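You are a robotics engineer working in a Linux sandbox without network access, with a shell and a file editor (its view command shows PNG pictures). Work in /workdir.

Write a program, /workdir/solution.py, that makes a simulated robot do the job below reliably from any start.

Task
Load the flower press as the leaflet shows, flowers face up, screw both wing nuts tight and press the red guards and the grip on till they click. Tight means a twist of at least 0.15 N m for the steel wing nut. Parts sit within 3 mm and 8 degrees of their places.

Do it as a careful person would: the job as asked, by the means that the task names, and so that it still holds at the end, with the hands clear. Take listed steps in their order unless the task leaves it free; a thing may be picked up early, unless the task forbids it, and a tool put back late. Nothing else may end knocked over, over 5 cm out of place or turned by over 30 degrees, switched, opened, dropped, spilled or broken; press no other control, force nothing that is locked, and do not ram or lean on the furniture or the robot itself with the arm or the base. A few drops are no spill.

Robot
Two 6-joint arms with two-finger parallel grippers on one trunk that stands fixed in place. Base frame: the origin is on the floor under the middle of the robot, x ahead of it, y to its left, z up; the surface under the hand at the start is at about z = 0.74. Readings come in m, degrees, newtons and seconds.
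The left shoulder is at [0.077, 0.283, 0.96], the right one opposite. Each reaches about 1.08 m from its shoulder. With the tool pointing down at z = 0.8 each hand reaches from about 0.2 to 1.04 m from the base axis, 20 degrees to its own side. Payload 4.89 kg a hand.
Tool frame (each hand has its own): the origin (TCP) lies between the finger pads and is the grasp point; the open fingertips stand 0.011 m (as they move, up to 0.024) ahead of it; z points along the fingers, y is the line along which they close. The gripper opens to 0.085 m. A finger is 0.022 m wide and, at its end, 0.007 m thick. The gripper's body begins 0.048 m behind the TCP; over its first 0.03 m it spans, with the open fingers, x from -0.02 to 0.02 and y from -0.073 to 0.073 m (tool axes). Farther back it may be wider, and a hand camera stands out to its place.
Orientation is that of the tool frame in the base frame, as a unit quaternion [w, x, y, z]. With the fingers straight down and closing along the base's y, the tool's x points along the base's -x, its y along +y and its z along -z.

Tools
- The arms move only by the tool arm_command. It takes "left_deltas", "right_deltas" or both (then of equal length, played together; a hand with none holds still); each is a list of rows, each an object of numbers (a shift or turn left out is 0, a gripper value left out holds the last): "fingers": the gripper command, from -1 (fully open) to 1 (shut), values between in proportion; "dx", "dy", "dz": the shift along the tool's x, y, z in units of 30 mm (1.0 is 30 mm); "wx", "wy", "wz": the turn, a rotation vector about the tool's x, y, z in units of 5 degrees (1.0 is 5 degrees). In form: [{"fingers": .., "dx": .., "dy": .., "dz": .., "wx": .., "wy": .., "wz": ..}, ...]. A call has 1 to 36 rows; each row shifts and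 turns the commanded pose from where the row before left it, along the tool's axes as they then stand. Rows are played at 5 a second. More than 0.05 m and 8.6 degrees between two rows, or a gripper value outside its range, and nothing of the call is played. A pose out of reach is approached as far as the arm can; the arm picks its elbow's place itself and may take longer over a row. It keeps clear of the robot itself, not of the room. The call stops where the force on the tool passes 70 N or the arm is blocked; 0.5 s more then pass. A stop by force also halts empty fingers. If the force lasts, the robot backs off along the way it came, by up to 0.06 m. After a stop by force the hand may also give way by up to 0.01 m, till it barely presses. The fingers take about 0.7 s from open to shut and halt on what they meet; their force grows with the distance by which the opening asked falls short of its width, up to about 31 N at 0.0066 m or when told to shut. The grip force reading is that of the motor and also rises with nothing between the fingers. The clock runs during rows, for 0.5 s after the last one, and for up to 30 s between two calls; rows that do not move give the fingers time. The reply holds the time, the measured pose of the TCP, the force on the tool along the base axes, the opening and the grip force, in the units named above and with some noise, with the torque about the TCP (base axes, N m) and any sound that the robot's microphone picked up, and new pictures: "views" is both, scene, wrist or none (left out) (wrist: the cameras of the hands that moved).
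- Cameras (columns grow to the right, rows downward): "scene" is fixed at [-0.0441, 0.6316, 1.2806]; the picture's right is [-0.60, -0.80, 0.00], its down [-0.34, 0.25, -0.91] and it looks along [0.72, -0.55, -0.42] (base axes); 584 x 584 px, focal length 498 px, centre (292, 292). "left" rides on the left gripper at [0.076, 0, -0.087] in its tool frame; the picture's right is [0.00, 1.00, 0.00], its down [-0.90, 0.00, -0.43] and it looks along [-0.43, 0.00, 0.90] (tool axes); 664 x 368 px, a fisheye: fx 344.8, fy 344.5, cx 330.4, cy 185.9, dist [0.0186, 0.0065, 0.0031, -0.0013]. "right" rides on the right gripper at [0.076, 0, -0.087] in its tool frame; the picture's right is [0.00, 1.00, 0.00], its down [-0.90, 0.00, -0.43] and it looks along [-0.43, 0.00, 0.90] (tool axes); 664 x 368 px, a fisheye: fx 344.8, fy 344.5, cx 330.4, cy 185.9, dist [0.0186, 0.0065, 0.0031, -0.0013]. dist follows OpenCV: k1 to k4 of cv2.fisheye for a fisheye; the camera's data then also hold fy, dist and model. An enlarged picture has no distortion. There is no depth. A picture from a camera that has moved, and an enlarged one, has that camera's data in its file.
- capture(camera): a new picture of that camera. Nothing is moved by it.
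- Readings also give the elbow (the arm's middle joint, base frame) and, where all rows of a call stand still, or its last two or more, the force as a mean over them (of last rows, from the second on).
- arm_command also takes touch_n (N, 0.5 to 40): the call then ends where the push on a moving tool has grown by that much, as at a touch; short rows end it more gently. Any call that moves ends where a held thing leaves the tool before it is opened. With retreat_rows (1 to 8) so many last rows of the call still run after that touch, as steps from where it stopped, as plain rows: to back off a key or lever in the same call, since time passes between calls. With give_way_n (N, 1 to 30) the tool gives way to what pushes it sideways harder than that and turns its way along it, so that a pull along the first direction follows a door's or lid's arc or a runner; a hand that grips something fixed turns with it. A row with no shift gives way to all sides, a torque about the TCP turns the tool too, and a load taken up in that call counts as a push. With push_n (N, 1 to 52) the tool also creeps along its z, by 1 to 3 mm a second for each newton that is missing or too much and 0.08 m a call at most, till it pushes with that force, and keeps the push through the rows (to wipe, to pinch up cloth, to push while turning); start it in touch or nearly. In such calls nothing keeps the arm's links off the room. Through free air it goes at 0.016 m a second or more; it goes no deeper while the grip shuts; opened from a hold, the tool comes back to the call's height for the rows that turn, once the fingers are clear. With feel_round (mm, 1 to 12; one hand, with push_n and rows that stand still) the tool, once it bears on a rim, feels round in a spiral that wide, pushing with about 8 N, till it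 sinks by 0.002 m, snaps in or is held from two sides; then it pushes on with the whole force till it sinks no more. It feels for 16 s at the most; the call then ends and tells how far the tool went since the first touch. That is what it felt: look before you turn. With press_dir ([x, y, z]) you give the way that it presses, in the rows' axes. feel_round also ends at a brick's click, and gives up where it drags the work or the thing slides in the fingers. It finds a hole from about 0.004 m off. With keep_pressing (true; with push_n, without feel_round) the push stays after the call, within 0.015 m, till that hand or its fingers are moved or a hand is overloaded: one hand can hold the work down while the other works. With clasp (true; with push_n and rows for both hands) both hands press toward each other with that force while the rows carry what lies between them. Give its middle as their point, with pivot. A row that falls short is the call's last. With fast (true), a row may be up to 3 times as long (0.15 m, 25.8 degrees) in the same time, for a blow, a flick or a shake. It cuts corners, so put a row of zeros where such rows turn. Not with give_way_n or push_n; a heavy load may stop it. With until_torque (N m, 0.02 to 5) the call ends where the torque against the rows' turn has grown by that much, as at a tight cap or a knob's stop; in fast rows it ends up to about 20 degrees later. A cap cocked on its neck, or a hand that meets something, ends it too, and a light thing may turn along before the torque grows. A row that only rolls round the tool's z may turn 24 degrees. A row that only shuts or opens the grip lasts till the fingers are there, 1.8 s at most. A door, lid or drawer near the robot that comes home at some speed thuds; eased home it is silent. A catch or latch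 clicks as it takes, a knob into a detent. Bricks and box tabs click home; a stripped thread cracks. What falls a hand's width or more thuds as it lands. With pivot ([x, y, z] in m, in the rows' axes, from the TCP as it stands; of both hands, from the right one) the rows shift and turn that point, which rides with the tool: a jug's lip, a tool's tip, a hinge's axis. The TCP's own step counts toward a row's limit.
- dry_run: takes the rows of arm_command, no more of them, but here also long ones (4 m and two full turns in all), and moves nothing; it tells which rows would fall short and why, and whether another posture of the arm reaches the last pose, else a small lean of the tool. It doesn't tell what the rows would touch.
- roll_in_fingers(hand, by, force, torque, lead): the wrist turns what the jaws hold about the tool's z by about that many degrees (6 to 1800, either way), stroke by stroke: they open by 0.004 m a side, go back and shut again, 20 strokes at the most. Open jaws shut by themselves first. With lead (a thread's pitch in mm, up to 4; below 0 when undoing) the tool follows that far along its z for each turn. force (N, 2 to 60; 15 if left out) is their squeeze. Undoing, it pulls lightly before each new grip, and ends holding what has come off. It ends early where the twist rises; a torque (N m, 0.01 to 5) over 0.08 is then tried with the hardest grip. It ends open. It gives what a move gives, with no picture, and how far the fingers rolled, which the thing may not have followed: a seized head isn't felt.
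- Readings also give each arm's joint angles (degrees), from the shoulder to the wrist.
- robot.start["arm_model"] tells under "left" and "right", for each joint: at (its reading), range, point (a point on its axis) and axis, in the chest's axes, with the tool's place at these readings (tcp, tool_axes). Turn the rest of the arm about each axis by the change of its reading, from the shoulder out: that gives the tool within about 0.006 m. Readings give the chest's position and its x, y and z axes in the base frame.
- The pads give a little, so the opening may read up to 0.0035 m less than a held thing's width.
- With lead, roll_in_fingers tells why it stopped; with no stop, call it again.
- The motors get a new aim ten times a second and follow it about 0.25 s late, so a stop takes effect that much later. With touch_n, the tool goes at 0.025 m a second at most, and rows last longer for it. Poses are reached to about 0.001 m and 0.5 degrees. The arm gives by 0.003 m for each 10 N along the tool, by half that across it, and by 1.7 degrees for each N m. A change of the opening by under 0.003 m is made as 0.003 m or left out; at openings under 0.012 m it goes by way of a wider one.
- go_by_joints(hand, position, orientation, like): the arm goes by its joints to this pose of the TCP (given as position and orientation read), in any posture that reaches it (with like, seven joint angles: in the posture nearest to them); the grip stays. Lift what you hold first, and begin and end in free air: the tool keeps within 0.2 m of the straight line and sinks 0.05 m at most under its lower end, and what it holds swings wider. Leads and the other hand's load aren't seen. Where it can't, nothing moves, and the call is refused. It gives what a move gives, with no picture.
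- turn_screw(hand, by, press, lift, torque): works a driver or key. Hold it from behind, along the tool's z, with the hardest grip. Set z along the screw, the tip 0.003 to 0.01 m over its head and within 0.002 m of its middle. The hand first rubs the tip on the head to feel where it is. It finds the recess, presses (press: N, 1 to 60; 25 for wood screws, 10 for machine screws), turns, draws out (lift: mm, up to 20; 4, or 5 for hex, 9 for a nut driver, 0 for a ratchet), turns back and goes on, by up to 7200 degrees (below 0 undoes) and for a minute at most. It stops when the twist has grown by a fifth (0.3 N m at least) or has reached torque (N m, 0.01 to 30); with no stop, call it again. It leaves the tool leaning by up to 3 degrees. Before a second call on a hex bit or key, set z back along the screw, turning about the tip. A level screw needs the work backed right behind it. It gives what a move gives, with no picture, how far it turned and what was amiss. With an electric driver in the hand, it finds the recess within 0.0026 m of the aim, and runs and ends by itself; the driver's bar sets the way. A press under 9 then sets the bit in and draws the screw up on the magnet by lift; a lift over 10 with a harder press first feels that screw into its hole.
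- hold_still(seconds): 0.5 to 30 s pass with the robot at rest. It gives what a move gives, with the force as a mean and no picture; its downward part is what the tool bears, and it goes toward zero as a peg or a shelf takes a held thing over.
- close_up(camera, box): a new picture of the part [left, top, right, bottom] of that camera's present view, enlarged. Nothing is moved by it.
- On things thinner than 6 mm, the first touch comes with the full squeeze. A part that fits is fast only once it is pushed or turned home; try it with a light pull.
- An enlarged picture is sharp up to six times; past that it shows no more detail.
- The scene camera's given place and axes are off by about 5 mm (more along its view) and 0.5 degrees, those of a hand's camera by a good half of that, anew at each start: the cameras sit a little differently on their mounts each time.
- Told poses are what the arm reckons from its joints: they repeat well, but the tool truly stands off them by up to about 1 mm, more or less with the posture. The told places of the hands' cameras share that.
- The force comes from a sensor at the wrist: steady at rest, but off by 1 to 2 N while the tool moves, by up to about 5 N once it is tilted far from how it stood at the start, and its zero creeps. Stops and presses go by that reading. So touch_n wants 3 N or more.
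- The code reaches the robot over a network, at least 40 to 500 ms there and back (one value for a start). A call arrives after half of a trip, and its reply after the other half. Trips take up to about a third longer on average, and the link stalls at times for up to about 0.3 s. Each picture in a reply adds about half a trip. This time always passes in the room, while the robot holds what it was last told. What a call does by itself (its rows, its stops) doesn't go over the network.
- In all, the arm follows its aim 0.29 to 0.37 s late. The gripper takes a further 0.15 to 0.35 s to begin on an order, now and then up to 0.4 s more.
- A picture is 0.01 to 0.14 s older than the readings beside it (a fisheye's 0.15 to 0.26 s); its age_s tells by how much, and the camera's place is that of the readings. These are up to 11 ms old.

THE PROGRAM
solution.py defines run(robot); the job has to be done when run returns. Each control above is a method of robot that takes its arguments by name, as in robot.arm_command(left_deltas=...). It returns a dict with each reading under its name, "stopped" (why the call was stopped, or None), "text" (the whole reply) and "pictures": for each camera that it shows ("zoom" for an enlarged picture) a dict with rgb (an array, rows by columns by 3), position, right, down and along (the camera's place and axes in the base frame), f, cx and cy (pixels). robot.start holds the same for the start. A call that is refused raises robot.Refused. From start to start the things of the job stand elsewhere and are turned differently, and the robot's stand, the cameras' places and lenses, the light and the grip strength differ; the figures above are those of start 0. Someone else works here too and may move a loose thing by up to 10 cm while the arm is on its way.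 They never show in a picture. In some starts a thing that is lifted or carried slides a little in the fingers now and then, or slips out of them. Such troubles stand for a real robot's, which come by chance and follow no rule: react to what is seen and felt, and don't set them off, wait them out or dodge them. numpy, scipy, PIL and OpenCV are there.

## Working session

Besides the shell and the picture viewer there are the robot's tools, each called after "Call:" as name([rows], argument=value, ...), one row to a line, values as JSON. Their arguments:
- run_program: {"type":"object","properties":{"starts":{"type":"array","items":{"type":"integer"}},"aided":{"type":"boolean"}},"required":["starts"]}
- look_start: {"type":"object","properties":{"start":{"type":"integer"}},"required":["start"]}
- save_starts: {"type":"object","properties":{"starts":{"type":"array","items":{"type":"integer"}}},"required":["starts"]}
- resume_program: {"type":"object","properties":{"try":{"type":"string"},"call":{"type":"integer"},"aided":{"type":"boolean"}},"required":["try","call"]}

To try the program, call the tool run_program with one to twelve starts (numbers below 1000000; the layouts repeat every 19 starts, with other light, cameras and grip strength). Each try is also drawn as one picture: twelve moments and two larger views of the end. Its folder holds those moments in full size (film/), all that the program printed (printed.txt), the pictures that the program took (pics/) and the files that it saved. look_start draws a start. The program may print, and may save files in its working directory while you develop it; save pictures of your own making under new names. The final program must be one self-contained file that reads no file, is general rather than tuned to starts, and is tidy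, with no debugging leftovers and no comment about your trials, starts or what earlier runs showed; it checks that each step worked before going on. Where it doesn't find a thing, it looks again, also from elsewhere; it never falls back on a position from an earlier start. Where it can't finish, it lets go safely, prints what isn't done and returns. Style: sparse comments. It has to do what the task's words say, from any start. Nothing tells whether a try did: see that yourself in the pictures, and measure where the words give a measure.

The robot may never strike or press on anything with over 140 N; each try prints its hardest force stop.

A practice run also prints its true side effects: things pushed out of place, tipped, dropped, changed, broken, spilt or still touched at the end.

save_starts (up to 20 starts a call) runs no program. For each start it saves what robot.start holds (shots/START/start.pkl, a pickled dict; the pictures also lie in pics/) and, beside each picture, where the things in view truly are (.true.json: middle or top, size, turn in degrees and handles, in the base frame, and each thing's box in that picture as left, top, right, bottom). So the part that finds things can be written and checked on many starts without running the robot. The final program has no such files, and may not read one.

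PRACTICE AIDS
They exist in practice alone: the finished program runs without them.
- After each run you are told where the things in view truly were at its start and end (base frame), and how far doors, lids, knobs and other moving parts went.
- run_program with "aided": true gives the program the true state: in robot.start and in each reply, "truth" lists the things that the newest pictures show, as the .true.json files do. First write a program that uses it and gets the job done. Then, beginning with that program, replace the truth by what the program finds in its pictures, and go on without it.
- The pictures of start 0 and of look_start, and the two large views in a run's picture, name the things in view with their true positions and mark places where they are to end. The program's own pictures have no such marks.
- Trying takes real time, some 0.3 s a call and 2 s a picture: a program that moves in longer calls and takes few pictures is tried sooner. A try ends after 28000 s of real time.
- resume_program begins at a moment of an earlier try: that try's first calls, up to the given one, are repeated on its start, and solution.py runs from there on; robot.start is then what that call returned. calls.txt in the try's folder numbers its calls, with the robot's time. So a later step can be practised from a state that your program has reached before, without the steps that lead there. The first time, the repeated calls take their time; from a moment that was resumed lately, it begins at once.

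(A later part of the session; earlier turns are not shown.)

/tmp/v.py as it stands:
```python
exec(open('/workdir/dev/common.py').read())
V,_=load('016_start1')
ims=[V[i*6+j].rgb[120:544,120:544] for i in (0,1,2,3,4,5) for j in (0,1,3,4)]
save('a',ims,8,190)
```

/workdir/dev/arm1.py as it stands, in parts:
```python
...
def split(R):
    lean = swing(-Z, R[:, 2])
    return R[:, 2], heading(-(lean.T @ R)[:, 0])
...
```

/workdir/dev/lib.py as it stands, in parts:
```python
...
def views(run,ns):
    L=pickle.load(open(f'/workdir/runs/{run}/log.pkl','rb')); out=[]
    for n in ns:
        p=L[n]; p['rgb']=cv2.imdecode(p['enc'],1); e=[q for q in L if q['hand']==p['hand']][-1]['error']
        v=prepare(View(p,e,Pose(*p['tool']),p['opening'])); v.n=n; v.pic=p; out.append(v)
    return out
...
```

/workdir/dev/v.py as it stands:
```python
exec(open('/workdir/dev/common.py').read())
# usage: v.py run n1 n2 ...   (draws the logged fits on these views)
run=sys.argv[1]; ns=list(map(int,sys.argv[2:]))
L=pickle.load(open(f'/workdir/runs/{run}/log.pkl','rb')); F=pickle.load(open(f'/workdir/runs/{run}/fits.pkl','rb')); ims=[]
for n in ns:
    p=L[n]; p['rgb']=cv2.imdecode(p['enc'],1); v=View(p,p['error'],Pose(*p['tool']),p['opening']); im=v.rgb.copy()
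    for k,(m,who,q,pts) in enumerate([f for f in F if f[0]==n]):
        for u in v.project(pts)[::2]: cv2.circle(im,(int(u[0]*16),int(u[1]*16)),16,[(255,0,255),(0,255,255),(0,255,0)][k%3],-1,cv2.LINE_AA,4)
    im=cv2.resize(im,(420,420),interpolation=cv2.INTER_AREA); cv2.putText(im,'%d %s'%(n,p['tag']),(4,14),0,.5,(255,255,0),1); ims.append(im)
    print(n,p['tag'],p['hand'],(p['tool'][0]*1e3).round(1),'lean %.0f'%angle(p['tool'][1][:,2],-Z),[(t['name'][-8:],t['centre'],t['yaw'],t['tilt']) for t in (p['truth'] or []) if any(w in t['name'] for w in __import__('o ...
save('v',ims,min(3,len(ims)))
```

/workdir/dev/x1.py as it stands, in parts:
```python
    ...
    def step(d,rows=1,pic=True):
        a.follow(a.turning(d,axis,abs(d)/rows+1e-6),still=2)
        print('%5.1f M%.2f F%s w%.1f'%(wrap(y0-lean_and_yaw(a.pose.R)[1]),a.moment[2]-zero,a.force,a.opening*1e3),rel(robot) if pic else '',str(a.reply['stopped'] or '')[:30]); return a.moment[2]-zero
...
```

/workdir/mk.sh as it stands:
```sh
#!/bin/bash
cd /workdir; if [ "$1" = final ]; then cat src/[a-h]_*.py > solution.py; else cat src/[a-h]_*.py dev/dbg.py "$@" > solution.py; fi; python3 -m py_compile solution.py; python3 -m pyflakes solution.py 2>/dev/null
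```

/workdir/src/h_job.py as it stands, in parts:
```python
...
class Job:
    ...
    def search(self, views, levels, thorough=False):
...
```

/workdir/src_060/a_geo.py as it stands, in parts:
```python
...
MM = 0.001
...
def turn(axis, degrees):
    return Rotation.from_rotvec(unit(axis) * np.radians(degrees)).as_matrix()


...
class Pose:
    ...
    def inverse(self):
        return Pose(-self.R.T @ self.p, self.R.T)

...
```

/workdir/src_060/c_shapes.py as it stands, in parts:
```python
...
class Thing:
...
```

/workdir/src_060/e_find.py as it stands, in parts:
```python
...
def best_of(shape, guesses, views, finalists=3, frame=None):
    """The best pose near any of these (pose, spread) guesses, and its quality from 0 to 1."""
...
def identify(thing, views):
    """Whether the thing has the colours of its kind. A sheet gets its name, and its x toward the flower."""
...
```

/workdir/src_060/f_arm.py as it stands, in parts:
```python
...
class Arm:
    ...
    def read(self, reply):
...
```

```bash
cd /workdir; ./mk.sh; grep -n "press(\|= press" runs/060_start118/log.txt | sed -n 1,14p | cut -c1-200; cat > /tmp/t.py <<'E'
exec(open('/workdir/dev/lib.py').read())
V=views('060_start118',[87,88])
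L=open('/workdir/runs/060_start118/log.txt').read().split('\n')
i=[k for k,l in enumerate(L) if 'see_part best_of [v87' in l][0]
print(L[i-1]); m=re.search(r'\((\S+) (\S+) (\S+) y(\S+) ',L[i-1])
P=Pose(np.array([float(m[k]) for k in (1,2,3)])*MM,turn(Z,float(m[4])))
t=Thing('sheet',P*Pose(Z*0.032))
t.pose,t.quality=best_of(t.shape,[(t.pose,(1,1,3,2,1,1))],V)
print(t.quality,identify(t,V),t.name,(P.inverse()*t.pose).p*1e3)
E
OMP_NUM_THREADS=1 python3 /tmp/t.py; awk 'length>120' src/*.py | wc -l
```

```text
117: 233.2 #95   = press (840.2 -22.4 739.9 y21.8 t0.0)
126: 270.1 #111   = press (800.0 -12.2 739.5 y-23.0 t0.0)
152: 338.2 #146    = press (799.9 -11.5 739.9 y-22.8 t0.0)
181: 407.6 #181    = press (800.1 -11.7 740.0 y-22.9 t0.0)
200: 458.4 #208    = press (800.0 -11.6 740.1 y-22.7 t0.0)
220: 506.3 #232    = press (800.2 -11.5 740.0 y-23.0 t0.0)
239: 553.5 #256    = press (799.6 -12.2 740.1 y-23.2 t0.0)
262: 703.2 #322    = press (799.9 -12.0 740.2 y-23.1 t0.0)
281: 750.2 #346    = press (800.1 -12.2 740.1 y-23.4 t0.0)
300: 799.6 #371    = press (799.8 -11.9 740.1 y-23.2 t0.0)
319: 846.9 #395    = press (800.0 -12.6 740.0 y-23.4 t0.0)
 553.5 #256    = press (799.6 -12.2 740.1 y-23.2 t0.0)
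0.532557440741154 True divider [ 0.232 -1.003 31.386]
0
```

Call:
run_program(starts=[118,137,133,140,147,150], aided=true)

```text
start 118: the program ran to its end; ended at 1933 s after 856 calls; force stops 0; side effects: none; picture: runs/061_start118/film.png
truly, at the start (base frame, m): flower press base middle [0.84, -0.022, 0.79], turned 22.0 degrees; corrugated divider middle [0.85, 0.082, 0.752], turned 6.0 degrees; flower blotter middle [0.845, -0.412, 0.752], turned -4.0 degrees; corrugated divider middle [0.844, 0.153, 0.752], turned -1.0 degrees; flower blotter middle [0.842, -0.267, 0.752], turned 1.0 degrees; corrugated divider middle [0.841, 0.239, 0.752], turned -1.0 degrees; flower blotter middle [0.822, -0.338, 0.752], turned 2.0 degrees; corrugated divider middle [0.83, 0.31, 0.752], turned -1.0 degrees; flower blotter middle [0.819, -0.485, 0.752], turned 0.0 degrees; corrugated divider middle [0.921, 0.424, 0.748], turned -3.0 degrees; flower press top middle [0.805, -0.194, 0.756], turned -6.0 degrees; thick washer middle [0.676, 0.311, 0.742], turned -89.0 degrees; thick washer middle [0.661, 0.366, 0.742], turned -90.0 degrees; steel wing nut middle [0.753, -0.12, 0.747], turned -142.0 degrees; steel wing nut middle [0.713, -0.377, 0.747], turned 80.0 degrees; stud guard middle [0.845, -0.132, 0.748], turned 58.0 degrees
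truly, at the end (base frame, m): flower press base middle [0.778, 0.01, 0.79], turned -15.0 degrees; corrugated divider middle [0.777, 0.011, 0.758], turned -15.0 degrees; flower blotter middle [0.777, 0.011, 0.762], turned -15.0 degrees; corrugated divider middle [0.778, 0.01, 0.766], turned -15.0 degrees; flower blotter middle [0.777, 0.01, 0.77], turned -15.0 degrees; corrugated divider middle [0.776, 0.01, 0.774], turned -16.0 degrees; flower blotter middle [0.778, 0.011, 0.778], turned -15.0 degrees; corrugated divider middle [0.778, 0.009, 0.782], turned -15.0 degrees; flower blotter middle [0.778, 0.01, 0.786], turned -15.0 degrees; corrugated divider middle [0.778, 0.01, 0.79], turned -15.0 degrees; flower press top middle [0.778, 0.011, 0.798], turned -15.0 degrees; thick washer middle [0.836, -0.005, 0.806], turned -119.0 degrees; thick washer middle [0.719, 0.025, 0.806], turned -122.0 degrees; steel wing nut middle [0.719, 0.026, 0.818], turned -64.0 degrees; steel wing nut middle [0.837, -0.006, 0.817], turned -83.0 degrees; stud guard middle [0.719, 0.026, 0.84], turned 74.0 degrees
Trying again: something is in the way of the fingers at the divider.
Trying again: something is in the way of the fingers at the pink.
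Trying again: something is in the way of the fingers at the divider.
Trying again: the nut does not take the full twist.
END t=1933 calls=856 pics=218 real=2872 mem=438 left=0 snaps=3

start 137: the program ran to its end; ended at 2163 s after 832 calls; force stops 0; side effects: none; picture: runs/061_start137/film.png
truly, at the start (base frame, m): flower press base middle [0.84, -0.022, 0.79], turned 22.0 degrees; corrugated divider middle [0.85, 0.082, 0.752], turned 6.0 degrees; flower blotter middle [0.845, -0.412, 0.752], turned -4.0 degrees; corrugated divider middle [0.844, 0.153, 0.752], turned -1.0 degrees; flower blotter middle [0.842, -0.267, 0.752], turned 1.0 degrees; corrugated divider middle [0.841, 0.239, 0.752], turned -1.0 degrees; flower blotter middle [0.822, -0.338, 0.752], turned 2.0 degrees; corrugated divider middle [0.83, 0.31, 0.752], turned -1.0 degrees; flower blotter middle [0.819, -0.485, 0.752], turned 0.0 degrees; corrugated divider middle [0.921, 0.424, 0.748], turned -3.0 degrees; flower press top middle [0.805, -0.194, 0.756], turned -6.0 degrees; thick washer middle [0.676, 0.311, 0.742], turned -89.0 degrees; thick washer middle [0.661, 0.366, 0.742], turned -90.0 degrees; steel wing nut middle [0.753, -0.12, 0.747], turned -142.0 degrees; steel wing nut middle [0.713, -0.377, 0.747], turned 80.0 degrees; stud guard middle [0.845, -0.132, 0.748], turned 58.0 degrees
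truly, at the end (base frame, m): flower press base middle [0.801, -0.013, 0.79], turned -36.0 degrees; corrugated divider middle [0.801, -0.013, 0.766], turned -36.0 degrees; flower blotter middle [0.801, -0.013, 0.762], turned -35.0 degrees; corrugated divider middle [0.803, -0.013, 0.758], turned -36.0 degrees; flower blotter middle [0.801, -0.013, 0.77], turned -36.0 degrees; corrugated divider middle [0.801, -0.013, 0.774], turned -36.0 degrees; flower blotter middle [0.801, -0.014, 0.778], turned -35.0 degrees; corrugated divider middle [0.801, -0.014, 0.782], turned -35.0 degrees; flower blotter middle [0.802, -0.014, 0.786], turned -35.0 degrees; corrugated divider middle [0.8, -0.013, 0.79], turned -35.0 degrees; flower press top middle [0.801, -0.013, 0.797], turned -35.0 degrees; thick washer middle [0.851, -0.048, 0.806], turned -125.0 degrees; thick washer middle [0.751, 0.021, 0.806], turned -125.0 degrees; steel wing nut middle [0.752, 0.022, 0.817], turned 61.0 degrees; steel wing nut middle [0.851, -0.049, 0.817], turned -115.0 degrees; stud guard middle [0.752, 0.022, 0.84], turned 100.0 degrees
Trying again: something is in the way of the fingers at the pink.
Trying again: something is in the way of the fingers at the divider.
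Trying again: the nut does not take the full twist.
END t=2163 calls=832 pics=204 real=3651 mem=314 left=0 snaps=3

start 133: the program ran to its end; ended at 1805 s after 768 calls; force stops 0; side effects: none; picture: runs/061_start133/film.png
truly, at the start (base frame, m): flower press base middle [0.792, 0.044, 0.79], turned -125.0 degrees; corrugated divider middle [0.743, 0.188, 0.752], turned 4.0 degrees; flower blotter middle [0.744, -0.309, 0.752], turned -2.0 degrees; corrugated divider middle [0.727, 0.267, 0.752], turned -2.0 degrees; flower blotter middle [0.73, -0.165, 0.752], turned -3.0 degrees; corrugated divider middle [0.809, 0.341, 0.749], turned 4.0 degrees; flower blotter middle [0.747, -0.246, 0.752], turned 0.0 degrees; corrugated divider middle [0.729, 0.41, 0.752], turned -2.0 degrees; flower blotter middle [0.75, -0.398, 0.752], turned 7.0 degrees; corrugated divider middle [0.725, 0.485, 0.752], turned -9.0 degrees; flower press top middle [0.749, -0.084, 0.756], turned 1.0 degrees; thick washer middle [0.59, 0.356, 0.749], turned -89.0 degrees; thick washer middle [0.595, 0.468, 0.75], turned -93.0 degrees; steel wing nut middle [0.61, 0.204, 0.747], turned -54.0 degrees; steel wing nut middle [0.634, 0.083, 0.747], turned 71.0 degrees; stud guard middle [0.595, 0.273, 0.748], turned 56.0 degrees
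truly, at the end (base frame, m): flower press base middle [0.789, 0.047, 0.79], turned -128.0 degrees; corrugated divider middle [0.789, 0.047, 0.758], turned 52.0 degrees; flower blotter middle [0.789, 0.048, 0.762], turned 52.0 degrees; corrugated divider middle [0.789, 0.048, 0.766], turned 52.0 degrees; flower blotter middle [0.789, 0.047, 0.77], turned 53.0 degrees; corrugated divider middle [0.79, 0.048, 0.782], turned 52.0 degrees; flower blotter middle [0.789, 0.048, 0.778], turned 52.0 degrees; corrugated divider middle [0.79, 0.047, 0.774], turned 52.0 degrees; flower blotter middle [0.789, 0.047, 0.786], turned 53.0 degrees; corrugated divider middle [0.789, 0.048, 0.79], turned 52.0 degrees; flower press top middle [0.789, 0.047, 0.798], turned 53.0 degrees; thick washer middle [0.826, 0.095, 0.806], turned -104.0 degrees; thick washer middle [0.752, -0.001, 0.806], turned 156.0 degrees; steel wing nut middle [0.827, 0.096, 0.817], turned 60.0 degrees; steel wing nut middle [0.752, -0.001, 0.817], turned -104.0 degrees; stud guard middle [0.752, -0.001, 0.84], turned 40.0 degrees
Trying again: something is in the way of the fingers at the divider.
Trying again: the nut does not take the full twist.
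END t=1805 calls=768 pics=192 real=3077 mem=317 left=0 snaps=3

start 140: the program ran to its end; ended at 2651 s after 1034 calls; force stops 0; side effects: none; picture: runs/061_start140/film.png
truly, at the start (base frame, m): flower press base middle [0.862, 0.042, 0.79], turned 3.0 degrees; corrugated divider middle [0.89, 0.15, 0.748], turned 21.0 degrees; flower blotter middle [0.83, -0.31, 0.752], turned -3.0 degrees; corrugated divider middle [0.826, 0.258, 0.752], turned -7.0 degrees; flower blotter middle [0.84, -0.163, 0.752], turned 2.0 degrees; corrugated divider middle [0.846, 0.344, 0.752], turned 0.0 degrees; flower blotter middle [0.83, -0.236, 0.752], turned 1.0 degrees; corrugated divider middle [0.805, 0.411, 0.752], turned -3.0 degrees; flower blotter middle [0.886, -0.426, 0.748], turned -9.0 degrees; corrugated divider middle [0.827, 0.524, 0.749], turned 24.0 degrees; flower press top middle [0.825, -0.05, 0.754], turned 10.0 degrees; thick washer middle [0.703, 0.312, 0.742], turned -85.0 degrees; thick washer middle [0.659, 0.488, 0.742], turned -87.0 degrees; steel wing nut middle [0.703, -0.375, 0.747], turned -119.0 degrees; steel wing nut middle [0.716, -0.219, 0.747], turned -148.0 degrees; stud guard middle [0.746, 0.11, 0.748], turned -54.0 degrees
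truly, at the end (base frame, m): flower press base middle [0.778, 0.072, 0.79], turned -75.0 degrees; corrugated divider middle [0.778, 0.072, 0.79], turned -75.0 degrees; flower blotter middle [0.778, 0.072, 0.762], turned -75.0 degrees; corrugated divider middle [0.778, 0.072, 0.758], turned -75.0 degrees; flower blotter middle [0.778, 0.071, 0.77], turned -75.0 degrees; corrugated divider middle [0.778, 0.072, 0.782], turned -75.0 degrees; flower blotter middle [0.779, 0.072, 0.778], turned -75.0 degrees; corrugated divider middle [0.779, 0.071, 0.774], turned -75.0 degrees; flower blotter middle [0.779, 0.071, 0.786], turned -75.0 degrees; corrugated divider middle [0.778, 0.072, 0.766], turned -75.0 degrees; flower press top middle [0.778, 0.072, 0.798], turned -74.0 degrees; thick washer middle [0.762, 0.13, 0.806], turned -132.0 degrees; thick washer middle [0.795, 0.013, 0.806], turned -116.0 degrees; steel wing nut middle [0.794, 0.013, 0.817], turned 75.0 degrees; steel wing nut middle [0.763, 0.131, 0.817], turned 59.0 degrees; stud guard middle [0.763, 0.131, 0.84], turned -56.0 degrees
Trying again: something is in the way of the fingers at the divider.
Trying again: the purple slipped out.
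Trying again: the press is not where it was.
Trying again: the press is not where it was.
Trying again: the purple does not go on.
Trying again: the purple does not go on.
Trying again: something is in the way of the fingers at the purple.
Trying again: something is in the way of the fingers at the purple.
END t=2650 calls=1034 pics=270 real=3644 mem=316 left=0 snaps=3

start 147: the program ran to its end; ended at 2228 s after 798 calls; force stops 0; side effects: none; picture: runs/061_start147/film.png
truly, at the start (base frame, m): flower press base middle [0.777, -0.021, 0.79], turned 176.0 degrees; corrugated divider middle [0.739, 0.077, 0.752], turned -2.0 degrees; flower blotter middle [0.73, -0.403, 0.752], turned -2.0 degrees; corrugated divider middle [0.73, 0.16, 0.752], turned 0.0 degrees; flower blotter middle [0.729, -0.27, 0.752], turned 0.0 degrees; corrugated divider middle [0.704, 0.225, 0.752], turned 0.0 degrees; flower blotter middle [0.722, -0.338, 0.752], turned 1.0 degrees; corrugated divider middle [0.653, 0.293, 0.751], turned -3.0 degrees; flower blotter middle [0.71, -0.502, 0.752], turned 2.0 degrees; corrugated divider middle [0.75, 0.394, 0.752], turned -16.0 degrees; flower press top middle [0.819, -0.181, 0.753], turned -15.0 degrees; thick washer middle [0.594, 0.196, 0.742], turned -80.0 degrees; thick washer middle [0.596, 0.37, 0.75], turned -95.0 degrees; steel wing nut middle [0.581, -0.528, 0.747], turned 53.0 degrees; steel wing nut middle [0.569, -0.468, 0.747], turned 2.0 degrees; stud guard middle [0.868, 0.174, 0.748], turned 22.0 degrees
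truly, at the end (base frame, m): flower press base middle [0.782, -0.013, 0.79], turned 165.0 degrees; corrugated divider middle [0.782, -0.013, 0.758], turned -15.0 degrees; flower blotter middle [0.782, -0.011, 0.762], turned -15.0 degrees; corrugated divider middle [0.783, -0.013, 0.79], turned -15.0 degrees; flower blotter middle [0.782, -0.012, 0.77], turned -15.0 degrees; corrugated divider middle [0.782, -0.013, 0.782], turned -15.0 degrees; flower blotter middle [0.782, -0.013, 0.778], turned -15.0 degrees; corrugated divider middle [0.782, -0.013, 0.766], turned -15.0 degrees; flower blotter middle [0.781, -0.013, 0.786], turned -14.0 degrees; corrugated divider middle [0.782, -0.014, 0.774], turned -15.0 degrees; flower press top middle [0.782, -0.013, 0.798], turned -13.0 degrees; thick washer middle [0.841, -0.028, 0.806], turned -88.0 degrees; thick washer middle [0.724, 0.002, 0.806], turned 162.0 degrees; steel wing nut middle [0.723, 0.003, 0.817], turned -115.0 degrees; steel wing nut middle [0.841, -0.028, 0.817], turned -90.0 degrees; stud guard middle [0.723, 0.003, 0.84], turned 17.0 degrees
Trying again: something is in the way of the fingers at the pink.
Trying again: the nut does not take the full twist.
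END t=2228 calls=798 pics=197 real=3492 mem=316 left=0 snaps=3

start 150: the program ran to its end; ended at 2150 s after 929 calls; force stops 0; side effects: none; picture: runs/061_start150/film.png
truly, at the start (base frame, m): flower press base middle [0.89, -0.049, 0.79], turned -90.0 degrees; corrugated divider middle [0.877, 0.088, 0.752], turned 8.0 degrees; flower blotter middle [0.891, -0.415, 0.752], turned -4.0 degrees; corrugated divider middle [0.887, 0.165, 0.752], turned 2.0 degrees; flower blotter middle [0.88, -0.262, 0.752], turned -1.0 degrees; corrugated divider middle [0.88, 0.236, 0.752], turned 0.0 degrees; flower blotter middle [0.861, -0.332, 0.752], turned 4.0 degrees; corrugated divider middle [0.883, 0.311, 0.752], turned -2.0 degrees; flower blotter middle [0.9, -0.516, 0.75], turned 19.0 degrees; corrugated divider middle [0.873, 0.423, 0.749], turned 26.0 degrees; flower press top middle [0.967, -0.185, 0.753], turned -168.0 degrees; thick washer middle [0.713, 0.252, 0.742], turned -77.0 degrees; thick washer middle [0.71, 0.335, 0.742], turned -87.0 degrees; steel wing nut middle [0.801, -0.129, 0.747], turned -66.0 degrees; steel wing nut middle [0.773, -0.448, 0.747], turned 102.0 degrees; stud guard middle [0.83, -0.063, 0.748], turned 124.0 degrees
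truly, at the end (base frame, m): flower press base middle [0.849, -0.048, 0.79], turned -81.0 degrees; corrugated divider middle [0.849, -0.048, 0.758], turned -81.0 degrees; flower blotter middle [0.85, -0.048, 0.762], turned 99.0 degrees; corrugated divider middle [0.849, -0.049, 0.766], turned -81.0 degrees; flower blotter middle [0.85, -0.048, 0.77], turned 99.0 degrees; corrugated divider middle [0.85, -0.048, 0.774], turned -81.0 degrees; flower blotter middle [0.849, -0.048, 0.778], turned 98.0 degrees; corrugated divider middle [0.85, -0.049, 0.79], turned -81.0 degrees; flower blotter middle [0.85, -0.048, 0.786], turned 98.0 degrees; corrugated divider middle [0.85, -0.047, 0.782], turned -81.0 degrees; flower press top middle [0.849, -0.049, 0.798], turned -81.0 degrees; thick washer middle [0.859, -0.108, 0.806], turned -113.0 degrees; thick washer middle [0.839, 0.012, 0.806], turned -113.0 degrees; steel wing nut middle [0.858, -0.108, 0.817], turned 88.0 degrees; steel wing nut middle [0.84, 0.012, 0.817], turned -25.0 degrees; stud guard middle [0.84, 0.012, 0.84], turned 114.0 degrees
Trying again: something is in the way of the fingers at the pink.
Trying again: something is in the way of the fingers at the divider.
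Trying again: the nut does not take the full twist.
Trying again: the nut does not take the full twist.
END t=2150 calls=929 pics=240 real=3158 mem=311 left=0 snaps=3
```

```bash
cd /workdir; n=$(grep -n "> load purple" runs/061_start140/log.txt | head -1 | cut -d: -f1); sed -n "$n,+135p" runs/061_start140/log.txt | grep -v "> look_for_lost\|> recover\|examine best_of\|! load" | cut -c1-200
```

```text
 790.0 #322  > load purple@0,44
 805.9 #328   = inspect True purple(884.2 -425.0 746.4 y-8.6 t16.5) q0.91
 805.9 #328   > take purple(884.2 -425.0 746.4 y-8.6 t16.5) q0.91 Move[right c3.9 d1.3 drop7 to(772.4 72.1 783.7 y-72.7 t0.0)]
 812.2 #331    ~ take fit [v114] q1.00 d [ 0.4  -0.12 -0.02] rot [-0.   0.4  0.1]
 818.5 #333    . r {'touch_n': 4} [ 914.6 -432.7  764. ] F [1.4, 0.1, 2.4] M [-0.09, 0.22, 0.05] w 0.0552 stopped in row 4 (right hand): the force on the tool changed by as much as was asked; the comm
 820.7 #334   = took purple(29.6 0.3 19.2 y-179.9 t171.5) q0.91 tool (913.4 -433.1 765.0 y-9 t7.9) w 0.0451
 820.7 #334   > put_on purple@0,44 Move[right c3.9 d1.3 drop7 to(772.4 72.1 783.7 y-72.7 t0.0)]
 822.5 #335    . r {} [ 889.9 -375.8  813.6] F [1.0, -0.4, 0.4] M [0.04, 0.15, 0.02] w 0.012 stopped in row 5 (right hand): the held thing left the tool; the commanded pose is now the measured one
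 822.5 #335   ! put_on Trouble('the purple slipped out')
 824.3 #336  > load purple@0,44
 838.6 #341     ~ fit_press fit [v115,v116] q0.86 d [ 0.12  0.09 -0.01] rot [-0. -0.  0.]
 838.6 #341    = press (772.5 72.2 740.0 y-72.6 t0.0)
 838.6 #341    ~ see_part best_of [v115,v116] q0.78 d [ 0.35  0.29 -4.55] rot [-0.7  2.1  0.2]
 861.3 #349      ~ fit_press fit [v117,v118,v119,v120] q0.74 d [-0.19 -0.31  0.01] rot [-0. -0. -0.]
 861.3 #349     = press (772.3 71.9 740.0 y-72.7 t0.0)
 861.3 #349     ~ see_part best_of [v117,v118,v119,v120] q0.77 d [ 0.35  0.45 -4.52] rot [-0.3  0.5  0.1]
 861.3 #349    = see_part None
 861.3 #349   = see_part None
 889.5 #359    > search [v121,v122,v123,v124] [14]
 906.4 #363     = inspect True purple(887.8 -424.2 746.7 y-7.8 t17.0) q0.91
 906.4 #363    = things missing {}
 916.4 #367   = inspect True purple(887.8 -424.3 746.6 y-7.7 t16.9) q0.89
 916.4 #367   > take purple(887.8 -424.3 746.6 y-7.7 t16.9) q0.89 Move[right c4.3 d1.3 drop8 to(772.3 71.9 783.7 y-72.7 t0.0)]
 922.7 #370    ~ take fit [v129] q1.00 d [-0.11  0.21 -0.04] rot [0.1 0.4 0.1]
 928.8 #372    . r {'touch_n': 4} [ 918.  -431.7  764.5] F [0.5, -0.3, 1.5] M [0.02, 0.11, 0.01] w 0.0552 stopped in row 4 (right hand): the force on the tool changed by as much as was asked; the comm
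 931.3 #373   = took purple(29.2 0.3 19.3 y180.0 t171.4) q0.89 tool (916.4 -431.6 765.2 y-8 t8.4) w 0.0451
 931.3 #373   > put_on purple@0,44 Move[right c4.3 d1.3 drop8 to(772.3 71.9 783.7 y-72.7 t0.0)]
 936.2 #375    ~ see_load fit [v130] q0.97 d [-0.03  0.01 -0.54] rot [-0.3  0.1 -0.4]
 936.2 #375    ~ fit_press fit [v130] q0.46 d [ 0.05 -0.81  0.03] rot [ 0. -0.  0.]
 936.2 #375   ! put_on Trouble('the press is not where it was')
 946.9 #378   = release purple(887.6 -423.9 746.0 y-8.5 t17.1) q0.89 rel (507.7 -37.6 6.0 y64.2 t17.1) tool (916.2 -431.1 764.1 y-8 t8.6)
 946.9 #378  > load purple@0,44
 961.3 #383    ~ fit_press fit [v131,v132] q0.86 d [ 0.06  0.07 -0.01] rot [-0. -0.  0.]
 961.3 #383   = press (772.4 72.0 740.0 y-72.6 t0.0)
 977.2 #389   = inspect True purple(887.3 -424.2 746.6 y-8.5 t17.1) q0.88
 977.2 #389   > take purple(887.3 -424.2 746.6 y-8.5 t17.1) q0.88 Move[right c4.3 d1.2 drop8 to(772.4 72.0 783.7 y-72.6 t0.0)]
 983.5 #392    ~ take fit [v135] q1.00 d [-0.31  0.09  0.16] rot [0.  0.4 0. ]
 989.6 #394    . r {'touch_n': 4} [ 916.4 -431.6  764.2] F [1.4, 0.4, 2.0] M [-0.08, 0.26, 0.05] w 0.0552 stopped in row 4 (right hand): the force on the tool changed by as much as was asked; the comm
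 991.8 #395   = took purple(28.8 0.3 18.9 y179.6 t171.3) q0.88 tool (915.0 -432.1 765.2 y-9 t8.4) w 0.0447
 991.8 #395   > put_on purple@0,44 Move[right c4.3 d1.2 drop8 to(772.4 72.0 783.7 y-72.6 t0.0)]
 996.8 #397    ~ see_load fit [v136] q0.95 d [ 0.04 -0.05 -0.73] rot [-0.3 -0.1 -0.6]
 996.8 #397    ~ fit_press fit [v136] q0.44 d [ 0.03 -1.08  0.03] rot [ 0. -0.  0.]
 996.8 #397   ! put_on Trouble('the press is not where it was')
1005.9 #399   . r {'touch_n': 4} [ 915.1 -431.6  765.5] F [0.3, 0.1, 2.9] M [-0.08, 0.21, 0.07] w 0.0447 stopped in row 13 (right hand): the force on the tool changed by as much as was asked; the comm
1007.4 #400   = release purple(885.8 -423.3 746.0 y-9.4 t17.2) q0.88 rel (506.6 -39.5 6.0 y63.3 t17.2) tool (913.9 -431.1 765.1 y-9 t8.5)
1007.4 #400  > load purple@0,44
1024.0 #406    ~ fit_press fit [v137,v138] q0.85 d [ 0.23  0.08 -0.03] rot [ 0. -0. -0.]
1024.0 #406   = press (772.6 72.0 740.0 y-72.7 t0.0)
1039.8 #412   = inspect True purple(885.5 -424.2 746.6 y-9.4 t17.1) q0.91
1039.8 #412   > take purple(885.5 -424.2 746.6 y-9.4 t17.1) q0.91 Move[right c4.0 d1.2 drop8 to(772.6 72.0 783.7 y-72.7 t0.0)]
1046.0 #415    ~ take fit [v141] q1.00 d [0.13 0.14 0.15] rot [0.  0.3 0.1]
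1054.4 #418   = took purple(29.8 0.3 19.3 y-179.8 t171.1) q0.91 tool (914.4 -433.2 765.5 y-9 t8.2) w 0.0451
1054.4 #418   > put_on purple@0,44 Move[right c4.0 d1.2 drop8 to(772.6 72.0 783.7 y-72.7 t0.0)]
1059.4 #420    ~ see_load fit [v142] q0.98 d [ 0.17  0.12 -0.26] rot [-0.3  0.3 -0.6]
1059.4 #420    ~ fit_press fit [v142] q0.45 d [-0.06 -1.1   0.02] rot [ 0. -0. -0.]
1061.5 #422    ~ see_load fit [v143] q0.96 d [ 0.03  0.34 -0.05] rot [ 0.2 -0.  -0.1]
1069.6 #427    . r {'touch_n': 4} [786.   42.1 859.1] F [1.0, 0.6, 1.0] M [-0.06, 0.13, 0.02] w 0.0451 stopped in row 7 (right hand): the force on the tool changed by as much as was asked; the command
1072.0 #429    ~ see_load fit [v144] q0.97 d [-0.03 -0.2   0.03] rot [-0.1  0.1  0.2]
1072.0 #429    ~ fit_press fit [v144] q0.48 d [-0.02  0.28  0.05] rot [ 0. -0. -0.]
1074.2 #431    ~ see_load fit [v145] q0.96 d [0.02 0.06 0.11] rot [ 0.1 -0.1 -0. ]
1078.1 #433    . r {'touch_n': 4} [785.9  43.1 859.1] F [0.4, 0.3, 1.7] M [-0.02, 0.06, 0.04] w 0.0451 stopped in row 6 (right hand): the force on the tool changed by as much as was asked; the command
1080.4 #435    ~ see_load fit [v146] q0.97 d [ 0.06  0.   -0.07] rot [ 0. -0.  0.]
1080.4 #435    ~ fit_press fit [v146] q0.49 d [ 0.2  -0.02  0.04] rot [ 0. -0. -0.]
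1082.5 #437    ~ see_load fit [v147] q0.97 d [0.05 0.03 0.08] rot [ 0.   0.1 -0. ]
1086.5 #439    . r {'touch_n': 4} [785.8  43.  859.1] F [0.6, -0.2, 1.5] M [0.06, 0.08, 0.03] w 0.0451 stopped in row 7 (right hand): the force on the tool changed by as much as was asked; the command
1086.5 #439   ! put_on Trouble('the purple does not go on')
1095.3 #441   . r {'touch_n': 4} [ 917.  -432.4  765.3] F [0.0, 0.1, 1.8] M [-0.06, 0.1, 0.02] w 0.0451 stopped in row 13 (right hand): the force on the tool changed by as much as was asked; the comma
1097.0 #442   = release purple(886.6 -423.6 746.4 y-10.0 t16.7) q0.91 rel (506.3 -38.1 6.3 y62.7 t16.7) tool (915.7 -431.8 765.5 y-9 t8.1)
1097.0 #442  > load purple@0,44
1111.6 #447    ~ fit_press fit [v148,v149] q0.86 d [-0.2   0.72 -0.16] rot [-0.  -0.   0.1]
1111.6 #447   = press (772.5 71.9 739.8 y-72.6 t0.0)
1127.4 #453   = inspect True purple(886.2 -424.5 746.7 y-9.9 t17.2) q0.90
1127.4 #453   > take purple(886.2 -424.5 746.7 y-9.9 t17.2) q0.90 Move[right c4.0 d1.3 drop8 to(772.5 71.9 783.6 y-72.6 t0.0)]
1133.7 #456    ~ take fit [v152] q1.00 d [0.11 0.39 0.03] rot [0.1 0.4 0.1]
1142.1 #459   = took purple(30.6 0.3 18.9 y-179.8 t170.9) q0.90 tool (915.6 -433.7 765.2 y-10 t8.1) w 0.0451
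1142.1 #459   > put_on purple@0,44 Move[right c4.0 d1.3 drop8 to(772.5 71.9 783.6 y-72.6 t0.0)]
1147.1 #461    ~ see_load fit [v153] q0.97 d [ 0.35  0.4  -0.53] rot [-0.5 -0.1 -0.8]
1147.1 #461    ~ fit_press fit [v153] q0.52 d [ 0.01 -0.65 -0.01] rot [ 0.  -0.  -0.1]
1149.2 #463    ~ see_load fit [v154] q0.97 d [-0.11 -0.11  0.12] rot [-0.   0.2  0.1]
1157.1 #468    . r {'touch_n': 4} [785.8  41.7 858.9] F [-0.3, 0.4, 1.2] M [-0.05, -0.02, 0.02] w 0.0451 stopped in row 7 (right hand): the force on the tool changed by as much as was asked; the comma
1159.5 #470    ~ see_load fit [v155] q0.97 d [ 0.13  0.12 -0.01] rot [0.2 0.  0.1]
1159.5 #470    ~ fit_press fit [v155] q0.68 d [-0.93 -1.06  0.08] rot [ 0. -0. -0.]
1161.6 #472    ~ see_load fit [v156] q0.95 d [-0.11 -0.    0.12] rot [ 0.   0.  -0.1]
1168.2 #476    . r {'touch_n': 4} [785.3  41.5 858.8] F [1.0, -0.3, 0.6] M [0.08, 0.14, 0.0] w 0.0451 stopped in row 6 (right hand): the force on the tool changed by as much as was asked; the commande
1170.5 #478    ~ see_load fit [v157] q0.97 d [ 0.01 -0.02 -0.08] rot [0.  0.1 0.2]
1170.5 #478    ~ fit_press fit [v157] q0.68 d [-0.13 -0.02  0.11] rot [ 0. -0. -0.]
1172.6 #480    ~ see_load fit [v158] q0.96 d [0.07 0.07 0.11] rot [ 0.1 -0.   0. ]
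1179.3 #484    . r {'touch_n': 4} [784.1  41.4 858.7] F [0.8, 0.1, 1.4] M [0.0, 0.11, 0.01] w 0.0451 stopped in row 6 (right hand): the force on the tool changed by as much as was asked; the commanded
1179.3 #484   ! put_on Trouble('the purple does not go on')
1183.3 #485   . r {} [ 910.6 -407.9  876.8] F [-0.1, 0.6, 0.0] M [-0.1, 0.04, 0.01] w 0.0164 stopped in row 16 (right hand): the held thing left the tool; the commanded pose is now the measured one
1185.1 #486  > load purple@0,44
1199.5 #491     ~ fit_press fit [v159,v160] q0.85 d [ 1.03  1.97 -0.12] rot [-0.  -0.   0.1]
1199.5 #491    = press (772.5 72.1 739.9 y-72.7 t0.0)
1199.5 #491    ~ see_part best_of [v159,v160] q0.76 d [ 0.35  0.55 -4.89] rot [-0.9  1.8  0.1]
1222.2 #499      ~ fit_press fit [v161,v162,v163,v164] q0.74 d [-0.17 -0.13  0.07] rot [-0. -0.  0.]
1222.2 #499     = press (772.4 72.0 740.1 y-72.6 t0.0)
1222.2 #499     ~ see_part best_of [v161,v162,v163,v164] q0.76 d [ 0.32  0.42 -4.43] rot [-0.3  0.5  0. ]
1222.2 #499    = see_part None
1222.2 #499   = see_part None
1250.5 #509    > search [v165,v166,v167,v168] [14]
1265.3 #513     = inspect True purple(869.0 -318.0 750.6 y-29.8 t2.0) q0.87
1265.3 #513    = things missing {}
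1275.2 #517   = inspect True purple(868.7 -318.1 750.4 y-29.8 t2.0) q0.88
1275.2 #517   > take purple(868.7 -318.1 750.4 y-29.8 t2.0) q0.88 Move[right c1.6 d9.5 drop9 to(772.4 72.0 783.8 y-72.6 t0.0)]
1280.7 #520    ~ take fit [v173] q0.98 d [ 0.18  0.1  -0.22] rot [-0.1  0.3  0. ]
1284.8 #521    . r {'touch_n': 4} [ 878.5 -323.8  770.7] F [-0.1, 0.6, 2.2] M [-0.16, 0.03, 0.03] w 0.0556 stopped in row 14 (right hand): the force on the tool changed by as much as was asked; the co
1286.1 #522   ! take Trouble('something is in the way of the fingers at the purple')
1286.1 #522  > load purple@0,44
```

```bash
cd /workdir; OMP_NUM_THREADS=1 python3 dev/v.py 061_start140 130 143 155 156; python3 - <<'E'
import re,glob,collections,numpy as np
rows=[]
for f in sorted(glob.glob('runs/0[3-6]*_start*/log.txt')):
    run=f.split('/')[1]
    if int(run[:3])<47: continue
    L=open(f).read().split('\n'); step=None
    for i,l in enumerate(L):
        m=re.search(r'> put_on (\w+)@(-?\d+),(\d+)',l)
        if m: step=(m[1],m[3])
        m=re.search(r'~ fit_press fit \[(v\d+)\] q([\d.]+) d \[\s*(\S+)\s+(\S+)\s+(\S+?)\s*\]',l)
        if m and 'see_load' in L[i-1] and step[0] in ('divider','pink','yellow','blue','purple','top'):
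            rows.append((float(m[2]),np.hypot(float(m[3]),float(m[4])),run,step,m[1]))
q=np.array([r[0] for r in rows]); d=np.array([r[1] for r in rows])
print(len(q),np.percentile(q,[0,1,2,5,10,50]),np.percentile(d,[50,90,95,99,100]))
print(*[r for r in sorted(rows)[:22]],sep='\n')
c=collections.Counter()
for f in sorted(glob.glob('runs/0[3-6]*_start*/log.txt')):
    run=f.split('/')[1]
    if int(run[:3])<47: continue
    for m in re.findall(r"! put_on Trouble\('(.*)'\)",open(f).read()):
        if 'slipped' not in m: c[run,m]+=1
print(c)
E
```

```text
130 see_load right [716.7  23.8 882.6] lean 9 []
143 see_load right [783.7  43.1 880.4] lean 9 []
155 see_load right [717.6  20.9 881.1] lean 9 []
156 see_load right [783.1  41.9 881.3] lean 9 []
651 [0.37 0.43 0.45 0.56 0.7  0.87] [0.68264193 1.49893295 1.77045142 2.16151216 2.65397815]
(0.37, np.float64(0.8984430978086481), '050_start45', ('divider', '16'), 'v129')
(0.38, np.float64(1.351480669488099), '050_start45', ('divider', '16'), 'v111')
(0.4, np.float64(1.2621014222319853), '050_start45', ('divider', '16'), 'v75')
(0.41, np.float64(1.847159982243011), '050_start45', ('divider', '16'), 'v105')
(0.43, np.float64(0.6171709649683789), '050_start45', ('divider', '16'), 'v153')
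(0.43, np.float64(0.7874642849044012), '049_start10', ('purple', '44'), 'v110')
(0.43, np.float64(0.8105553651663777), '050_start45', ('divider', '16'), 'v81')
(0.43, np.float64(0.8778382538941898), '050_start45', ('divider', '16'), 'v135')
(0.43, np.float64(1.3793114224133722), '050_start45', ('divider', '16'), 'v99')
(0.44, np.float64(1.0804165863221464), '061_start140', ('purple', '44'), 'v136')
(0.45, np.float64(0.34438350715445126), '050_start45', ('divider', '16'), 'v69')
(0.45, np.float64(0.40853396431630995), '050_start45', ('divider', '16'), 'v123')
(0.45, np.float64(0.5269724850502159), '050_start45', ('divider', '16'), 'v63')
(0.45, np.float64(1.101635148313633), '061_start140', ('purple', '44'), 'v142')
(0.45, np.float64(1.1545128842936314), '050_start45', ('divider', '16'), 'v87')
(0.46, np.float64(0.32649655434629016), '050_start45', ('divider', '16'), 'v93')
(0.46, np.float64(0.5860034129593444), '050_start45', ('divider', '16'), 'v117')
(0.46, np.float64(0.8115417426109394), '061_start140', ('purple', '44'), 'v130')
(0.46, np.float64(0.929623579735368), '050_start45', ('divider', '16'), 'v141')
(0.48, np.float64(0.10770329614269009), '058_start85', ('yellow', '28'), 'v73')
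(0.48, np.float64(0.15811388300841897), '050_start45', ('divider', '16'), 'v147')
(0.48, np.float64(0.28071337695236404), '061_start140', ('purple', '44'), 'v144')
Counter({('050_start45', 'the press is not where it was'): 16, ('047_start15', 'the press is not where it was'): 13, ('047_start3', 'the divider does not go on'): 11, ('061_start140', 'the press is not where it was'): 2, ('061_start140', 'the purple does not go on'): 2, ('049_start10', 'the press is not where it was'): 1, ('055_start67', 'the purple does not go on'): 1, ('057_start76', 'the press is not where it was'): 1, ('057_start78', 'the press is not where it was'): 1, ('058_start85', 'the press is not where it was'): 1, ('058_start90', 'the press is not where it was'): 1})
```

View /workdir/pics/v.png

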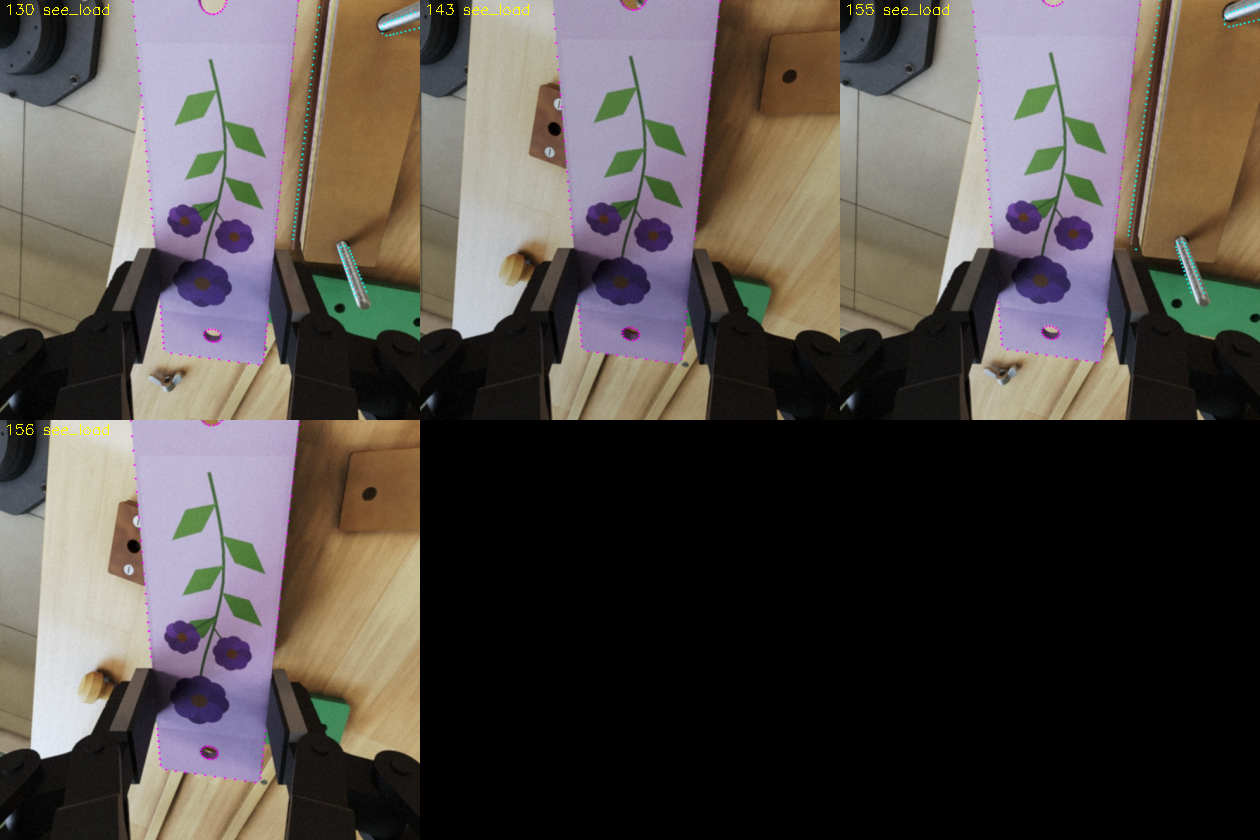

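```bash
cd /workdir; grep "> put_on\|fit_press fit \[v[0-9]*\] \|= press\|= release\|= see_part [a-z]" runs/061_start140/log.txt | cut -c1-170 | sed -n '1,34p;62,80p' | sed 's/^ *[0-9.]* #[0-9]* *//'; python3 - <<'E'
import re,glob,collections,numpy as np
c=collections.Counter(); bad=[]
for f in sorted(glob.glob('/workdir/runs/0[3-6]*_start*/log.txt')):
    run=f.split('/')[-2]
    if int(run[:3])<49: continue
    T=open(f).read()
    for blk in T.split('> put_on ')[1:]:
        name=blk.split('@')[0]; body=re.split(r'= release|! put_on',blk)[0]
        n=body.count('~ fit_press'); ok=blk[len(body):].startswith('= release')
        k='board' if name in('divider','pink','yellow','blue','purple','top') else name
        c[k,n,ok]+=1
        if k=='board' and n>1: bad.append((run,name,n,ok,re.findall(r'fit_press fit \S+ q([\d.]+) d \[\s*(\S+)\s+(\S+)',body)))
print(sorted(c.items())); print(*bad,sep='\n')
E
```

```text
= press (862.3 41.2 739.8 y2.8 t0.0)
= release guard(728.1 219.7 739.4 y0.8 t0.3) q0.73 rel (-125.4 184.8 -0.4 y-2.0 t0.3) tool (728.0 219.7 767.1 y-16 t0.6)
= press (862.1 41.3 740.0 y2.8 t0.0)
= release guard(836.5 184.2 739.1 y-0.3 t1.4) q0.73 rel (-18.6 144.0 -0.9 y-3.1 t1.4) tool (836.7 184.8 767.7 y-7 t1.6)
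= press (862.2 41.3 739.9 y2.7 t0.0)
= release base(771.9 71.8 740.2 y-72.7 t0.2) q0.69 rel (-88.7 34.7 0.3 y-75.4 t0.2) tool (768.3 84.5 765.3 y-73 t10.0)
= press (772.5 72.0 739.8 y-72.7 t0.0)
> put_on divider@0,16 Move[left c1.1 d9.5 drop9 to(772.5 72.0 755.8 y107.3 t0.0)]
~ fit_press fit [v63] q0.92 d [-0.17  0.55  0.  ] rot [-0.  -0.  -0.2]
= release divider(772.0 72.1 763.5 y107.0 t0.2) q0.84 rel (0.4 -0.4 23.5 y179.9 t0.2) tool (775.2 62.2 779.1 y-73 t0.5)
= press (772.5 72.2 739.6 y-72.7 t0.0)
= see_part divider(0.3 -0.6 16.0 y-179.9 t0.0) q0.77
> put_on pink@0,20 Move[right c1.5 d9.5 drop9 to(772.5 72.2 759.6 y-72.7 t0.0)]
~ fit_press fit [v70] q0.74 d [-2.4   0.9  -0.11] rot [0. 0. 0.]
= release pink(769.5 73.2 767.9 y-72.8 t0.0) q0.82 rel (-0.3 -0.5 28.0 y-0.1 t0.0) tool (772.4 62.7 785.0 y-72 t2.0)
= press (772.5 72.1 739.9 y-72.7 t0.0)
= see_part pink(-0.6 -1.1 20.0 y0.2 t0.0) q0.81
> put_on divider@0,24 Move[left c1.0 d9.5 drop9 to(772.5 72.1 763.8 y-72.7 t0.0)]
~ fit_press fit [v80] q0.84 d [-0.47 -0.5  -0.13] rot [-0. -0. -0.]
= release divider(771.9 71.9 773.1 y-72.5 t0.4) q0.84 rel (-0.3 -0.1 33.3 y0.1 t0.4) tool (769.4 80.8 788.0 y-73 t0.5)
= press (772.3 72.1 740.0 y-72.7 t0.0)
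= see_part divider(-0.1 -0.7 23.9 y0.2 t0.0) q0.71
> put_on yellow@0,28 Move[right c1.5 d9.5 drop9 to(772.3 72.1 767.8 y-72.7 t0.0)]
~ fit_press fit [v87] q0.85 d [-1.97  0.88 -0.25] rot [-0.  -0.   0.1]
= release yellow(769.8 72.4 776.6 y-72.6 t0.1) q0.85 rel (0.4 -0.7 36.8 y-0.0 t0.1) tool (773.3 62.6 791.7 y-72 t0.6)
= press (772.4 72.2 740.1 y-72.7 t0.0)
= see_part yellow(0.8 -0.9 27.9 y0.4 t0.0) q0.67
> put_on divider@0,32 Move[left c1.5 d9.5 drop9 to(772.4 72.2 771.9 y107.3 t0.0)]
~ fit_press fit [v94] q0.71 d [-0.31 -0.26 -0.13] rot [-0.  -0.  -0.1]
= release divider(771.8 71.5 779.5 y107.1 t0.3) q0.83 rel (0.4 -0.4 39.7 y179.9 t0.3) tool (775.2 61.7 796.3 y-73 t2.3)
= press (772.2 72.1 740.0 y-72.7 t0.0)
= see_part divider(1.0 -0.1 31.8 y179.8 t0.0) q0.75
> put_on blue@0,36 Move[right c1.1 d9.5 drop9 to(772.2 72.1 775.8 y-72.7 t0.0)]
~ fit_press fit [v101] q0.84 d [-1.75  0.94 -0.19] rot [-0.  -0.   0.2]
~ fit_press fit [v155] q0.68 d [-0.93 -1.06  0.08] rot [ 0. -0. -0.]
~ fit_press fit [v157] q0.68 d [-0.13 -0.02  0.11] rot [ 0. -0. -0.]
= press (772.5 72.1 739.9 y-72.7 t0.0)
= press (772.4 72.0 740.1 y-72.6 t0.0)
> put_on purple@0,44 Move[right c1.8 d9.5 drop9 to(772.4 72.0 783.8 y-72.6 t0.0)]
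~ fit_press fit [v180] q0.84 d [-1.58  0.81 -0.15] rot [-0. -0. -0.]
= release purple(772.0 72.9 787.8 y-72.6 t0.4) q0.89 rel (0.3 1.2 47.9 y0.1 t0.4) tool (768.8 82.6 808.7 y-73 t1.7)
= press (773.1 72.4 740.0 y-72.6 t0.0)
= see_part purple(0.5 0.6 43.7 y-0.3 t0.0) q0.82
> put_on divider@0,48 Move[left c3.4 d1.5 drop7 to(773.1 72.4 787.6 y-72.6 t0.0)]
~ fit_press fit [v187] q0.62 d [-0.36 -0.37 -0.07] rot [-0.  0.  0.]
= release divider(773.1 72.9 794.6 y-72.6 t0.2) q0.79 rel (-0.7 0.6 54.7 y-0.1 t0.2) tool (777.5 67.7 815.4 y-72 t12.3)
= press (773.2 72.2 739.9 y-72.6 t0.0)
= see_part divider(-0.5 0.3 47.7 y-0.0 t0.0) q0.72
> put_on top@0,52 Move[left c1.6 d6.0 drop1 to(773.2 72.2 791.6 y-72.6 t0.0)]
~ fit_press fit [v194] q0.96 d [-0.56 -0.22 -0.09] rot [-0. -0. -0.]
= release top(773.1 72.8 794.6 y-72.5 t0.4) q0.80 rel (-0.6 0.7 54.7 y0.0 t0.4) tool (780.3 49.4 815.6 y-73 t9.8)
= press (773.2 72.3 739.7 y-72.6 t0.0)
= see_part top(-0.6 -0.1 51.6 y-0.1 t0.0) q0.74
[(('board', 0, False), 8), (('board', 1, False), 21), (('board', 1, True), 464), (('board', 2, True), 5), (('board', 3, False), 3), (('grip', 1, True), 44), (('grip', 2, False), 1), (('grip', 2, True), 1), (('guard', 1, True), 86), (('guard', 2, False), 1), (('guard', 2, True), 6), (('nut', 0, False), 1), (('nut', 1, True), 91), (('nut', 2, True), 1), (('washer', 1, True), 92), (('washer', 2, True), 1)]
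('050_start40', 'purple', 2, True, [('0.90', '-0.82', '0.12'), ('0.89', '0.23', '-0.01')])
('055_start67', 'purple', 3, False, [('0.66', '-0.28', '1.65'), ('0.61', '-0.', '0.8'), ('0.62', '0.18', '-0.23')])
('057_start78', 'divider', 2, True, [('0.81', '1.03', '-0.12'), ('0.81', '-0.02', '-0.')])
('058_start102', 'purple', 2, True, [('0.68', '-0.18', '-1.03'), ('0.65', '0.1', '-0.05')])
('058_start95', 'divider', 2, True, [('0.75', '-1.79', '-0.25'), ('0.80', '0.38', '0.04')])
('060_start124', 'purple', 2, True, [('0.66', '0.5', '1.68'), ('0.60', '-0.22', '0.03')])
('061_start140', 'purple', 3, False, [('0.45', '-0.06', '-1.1'), ('0.48', '-0.02', '0.28'), ('0.49', '0.2', '-0.02')])
('061_start140', 'purple', 3, False, [('0.52', '0.01', '-0.65'), ('0.68', '-0.93', '-1.06'), ('0.68', '-0.13', '-0.02')])
```

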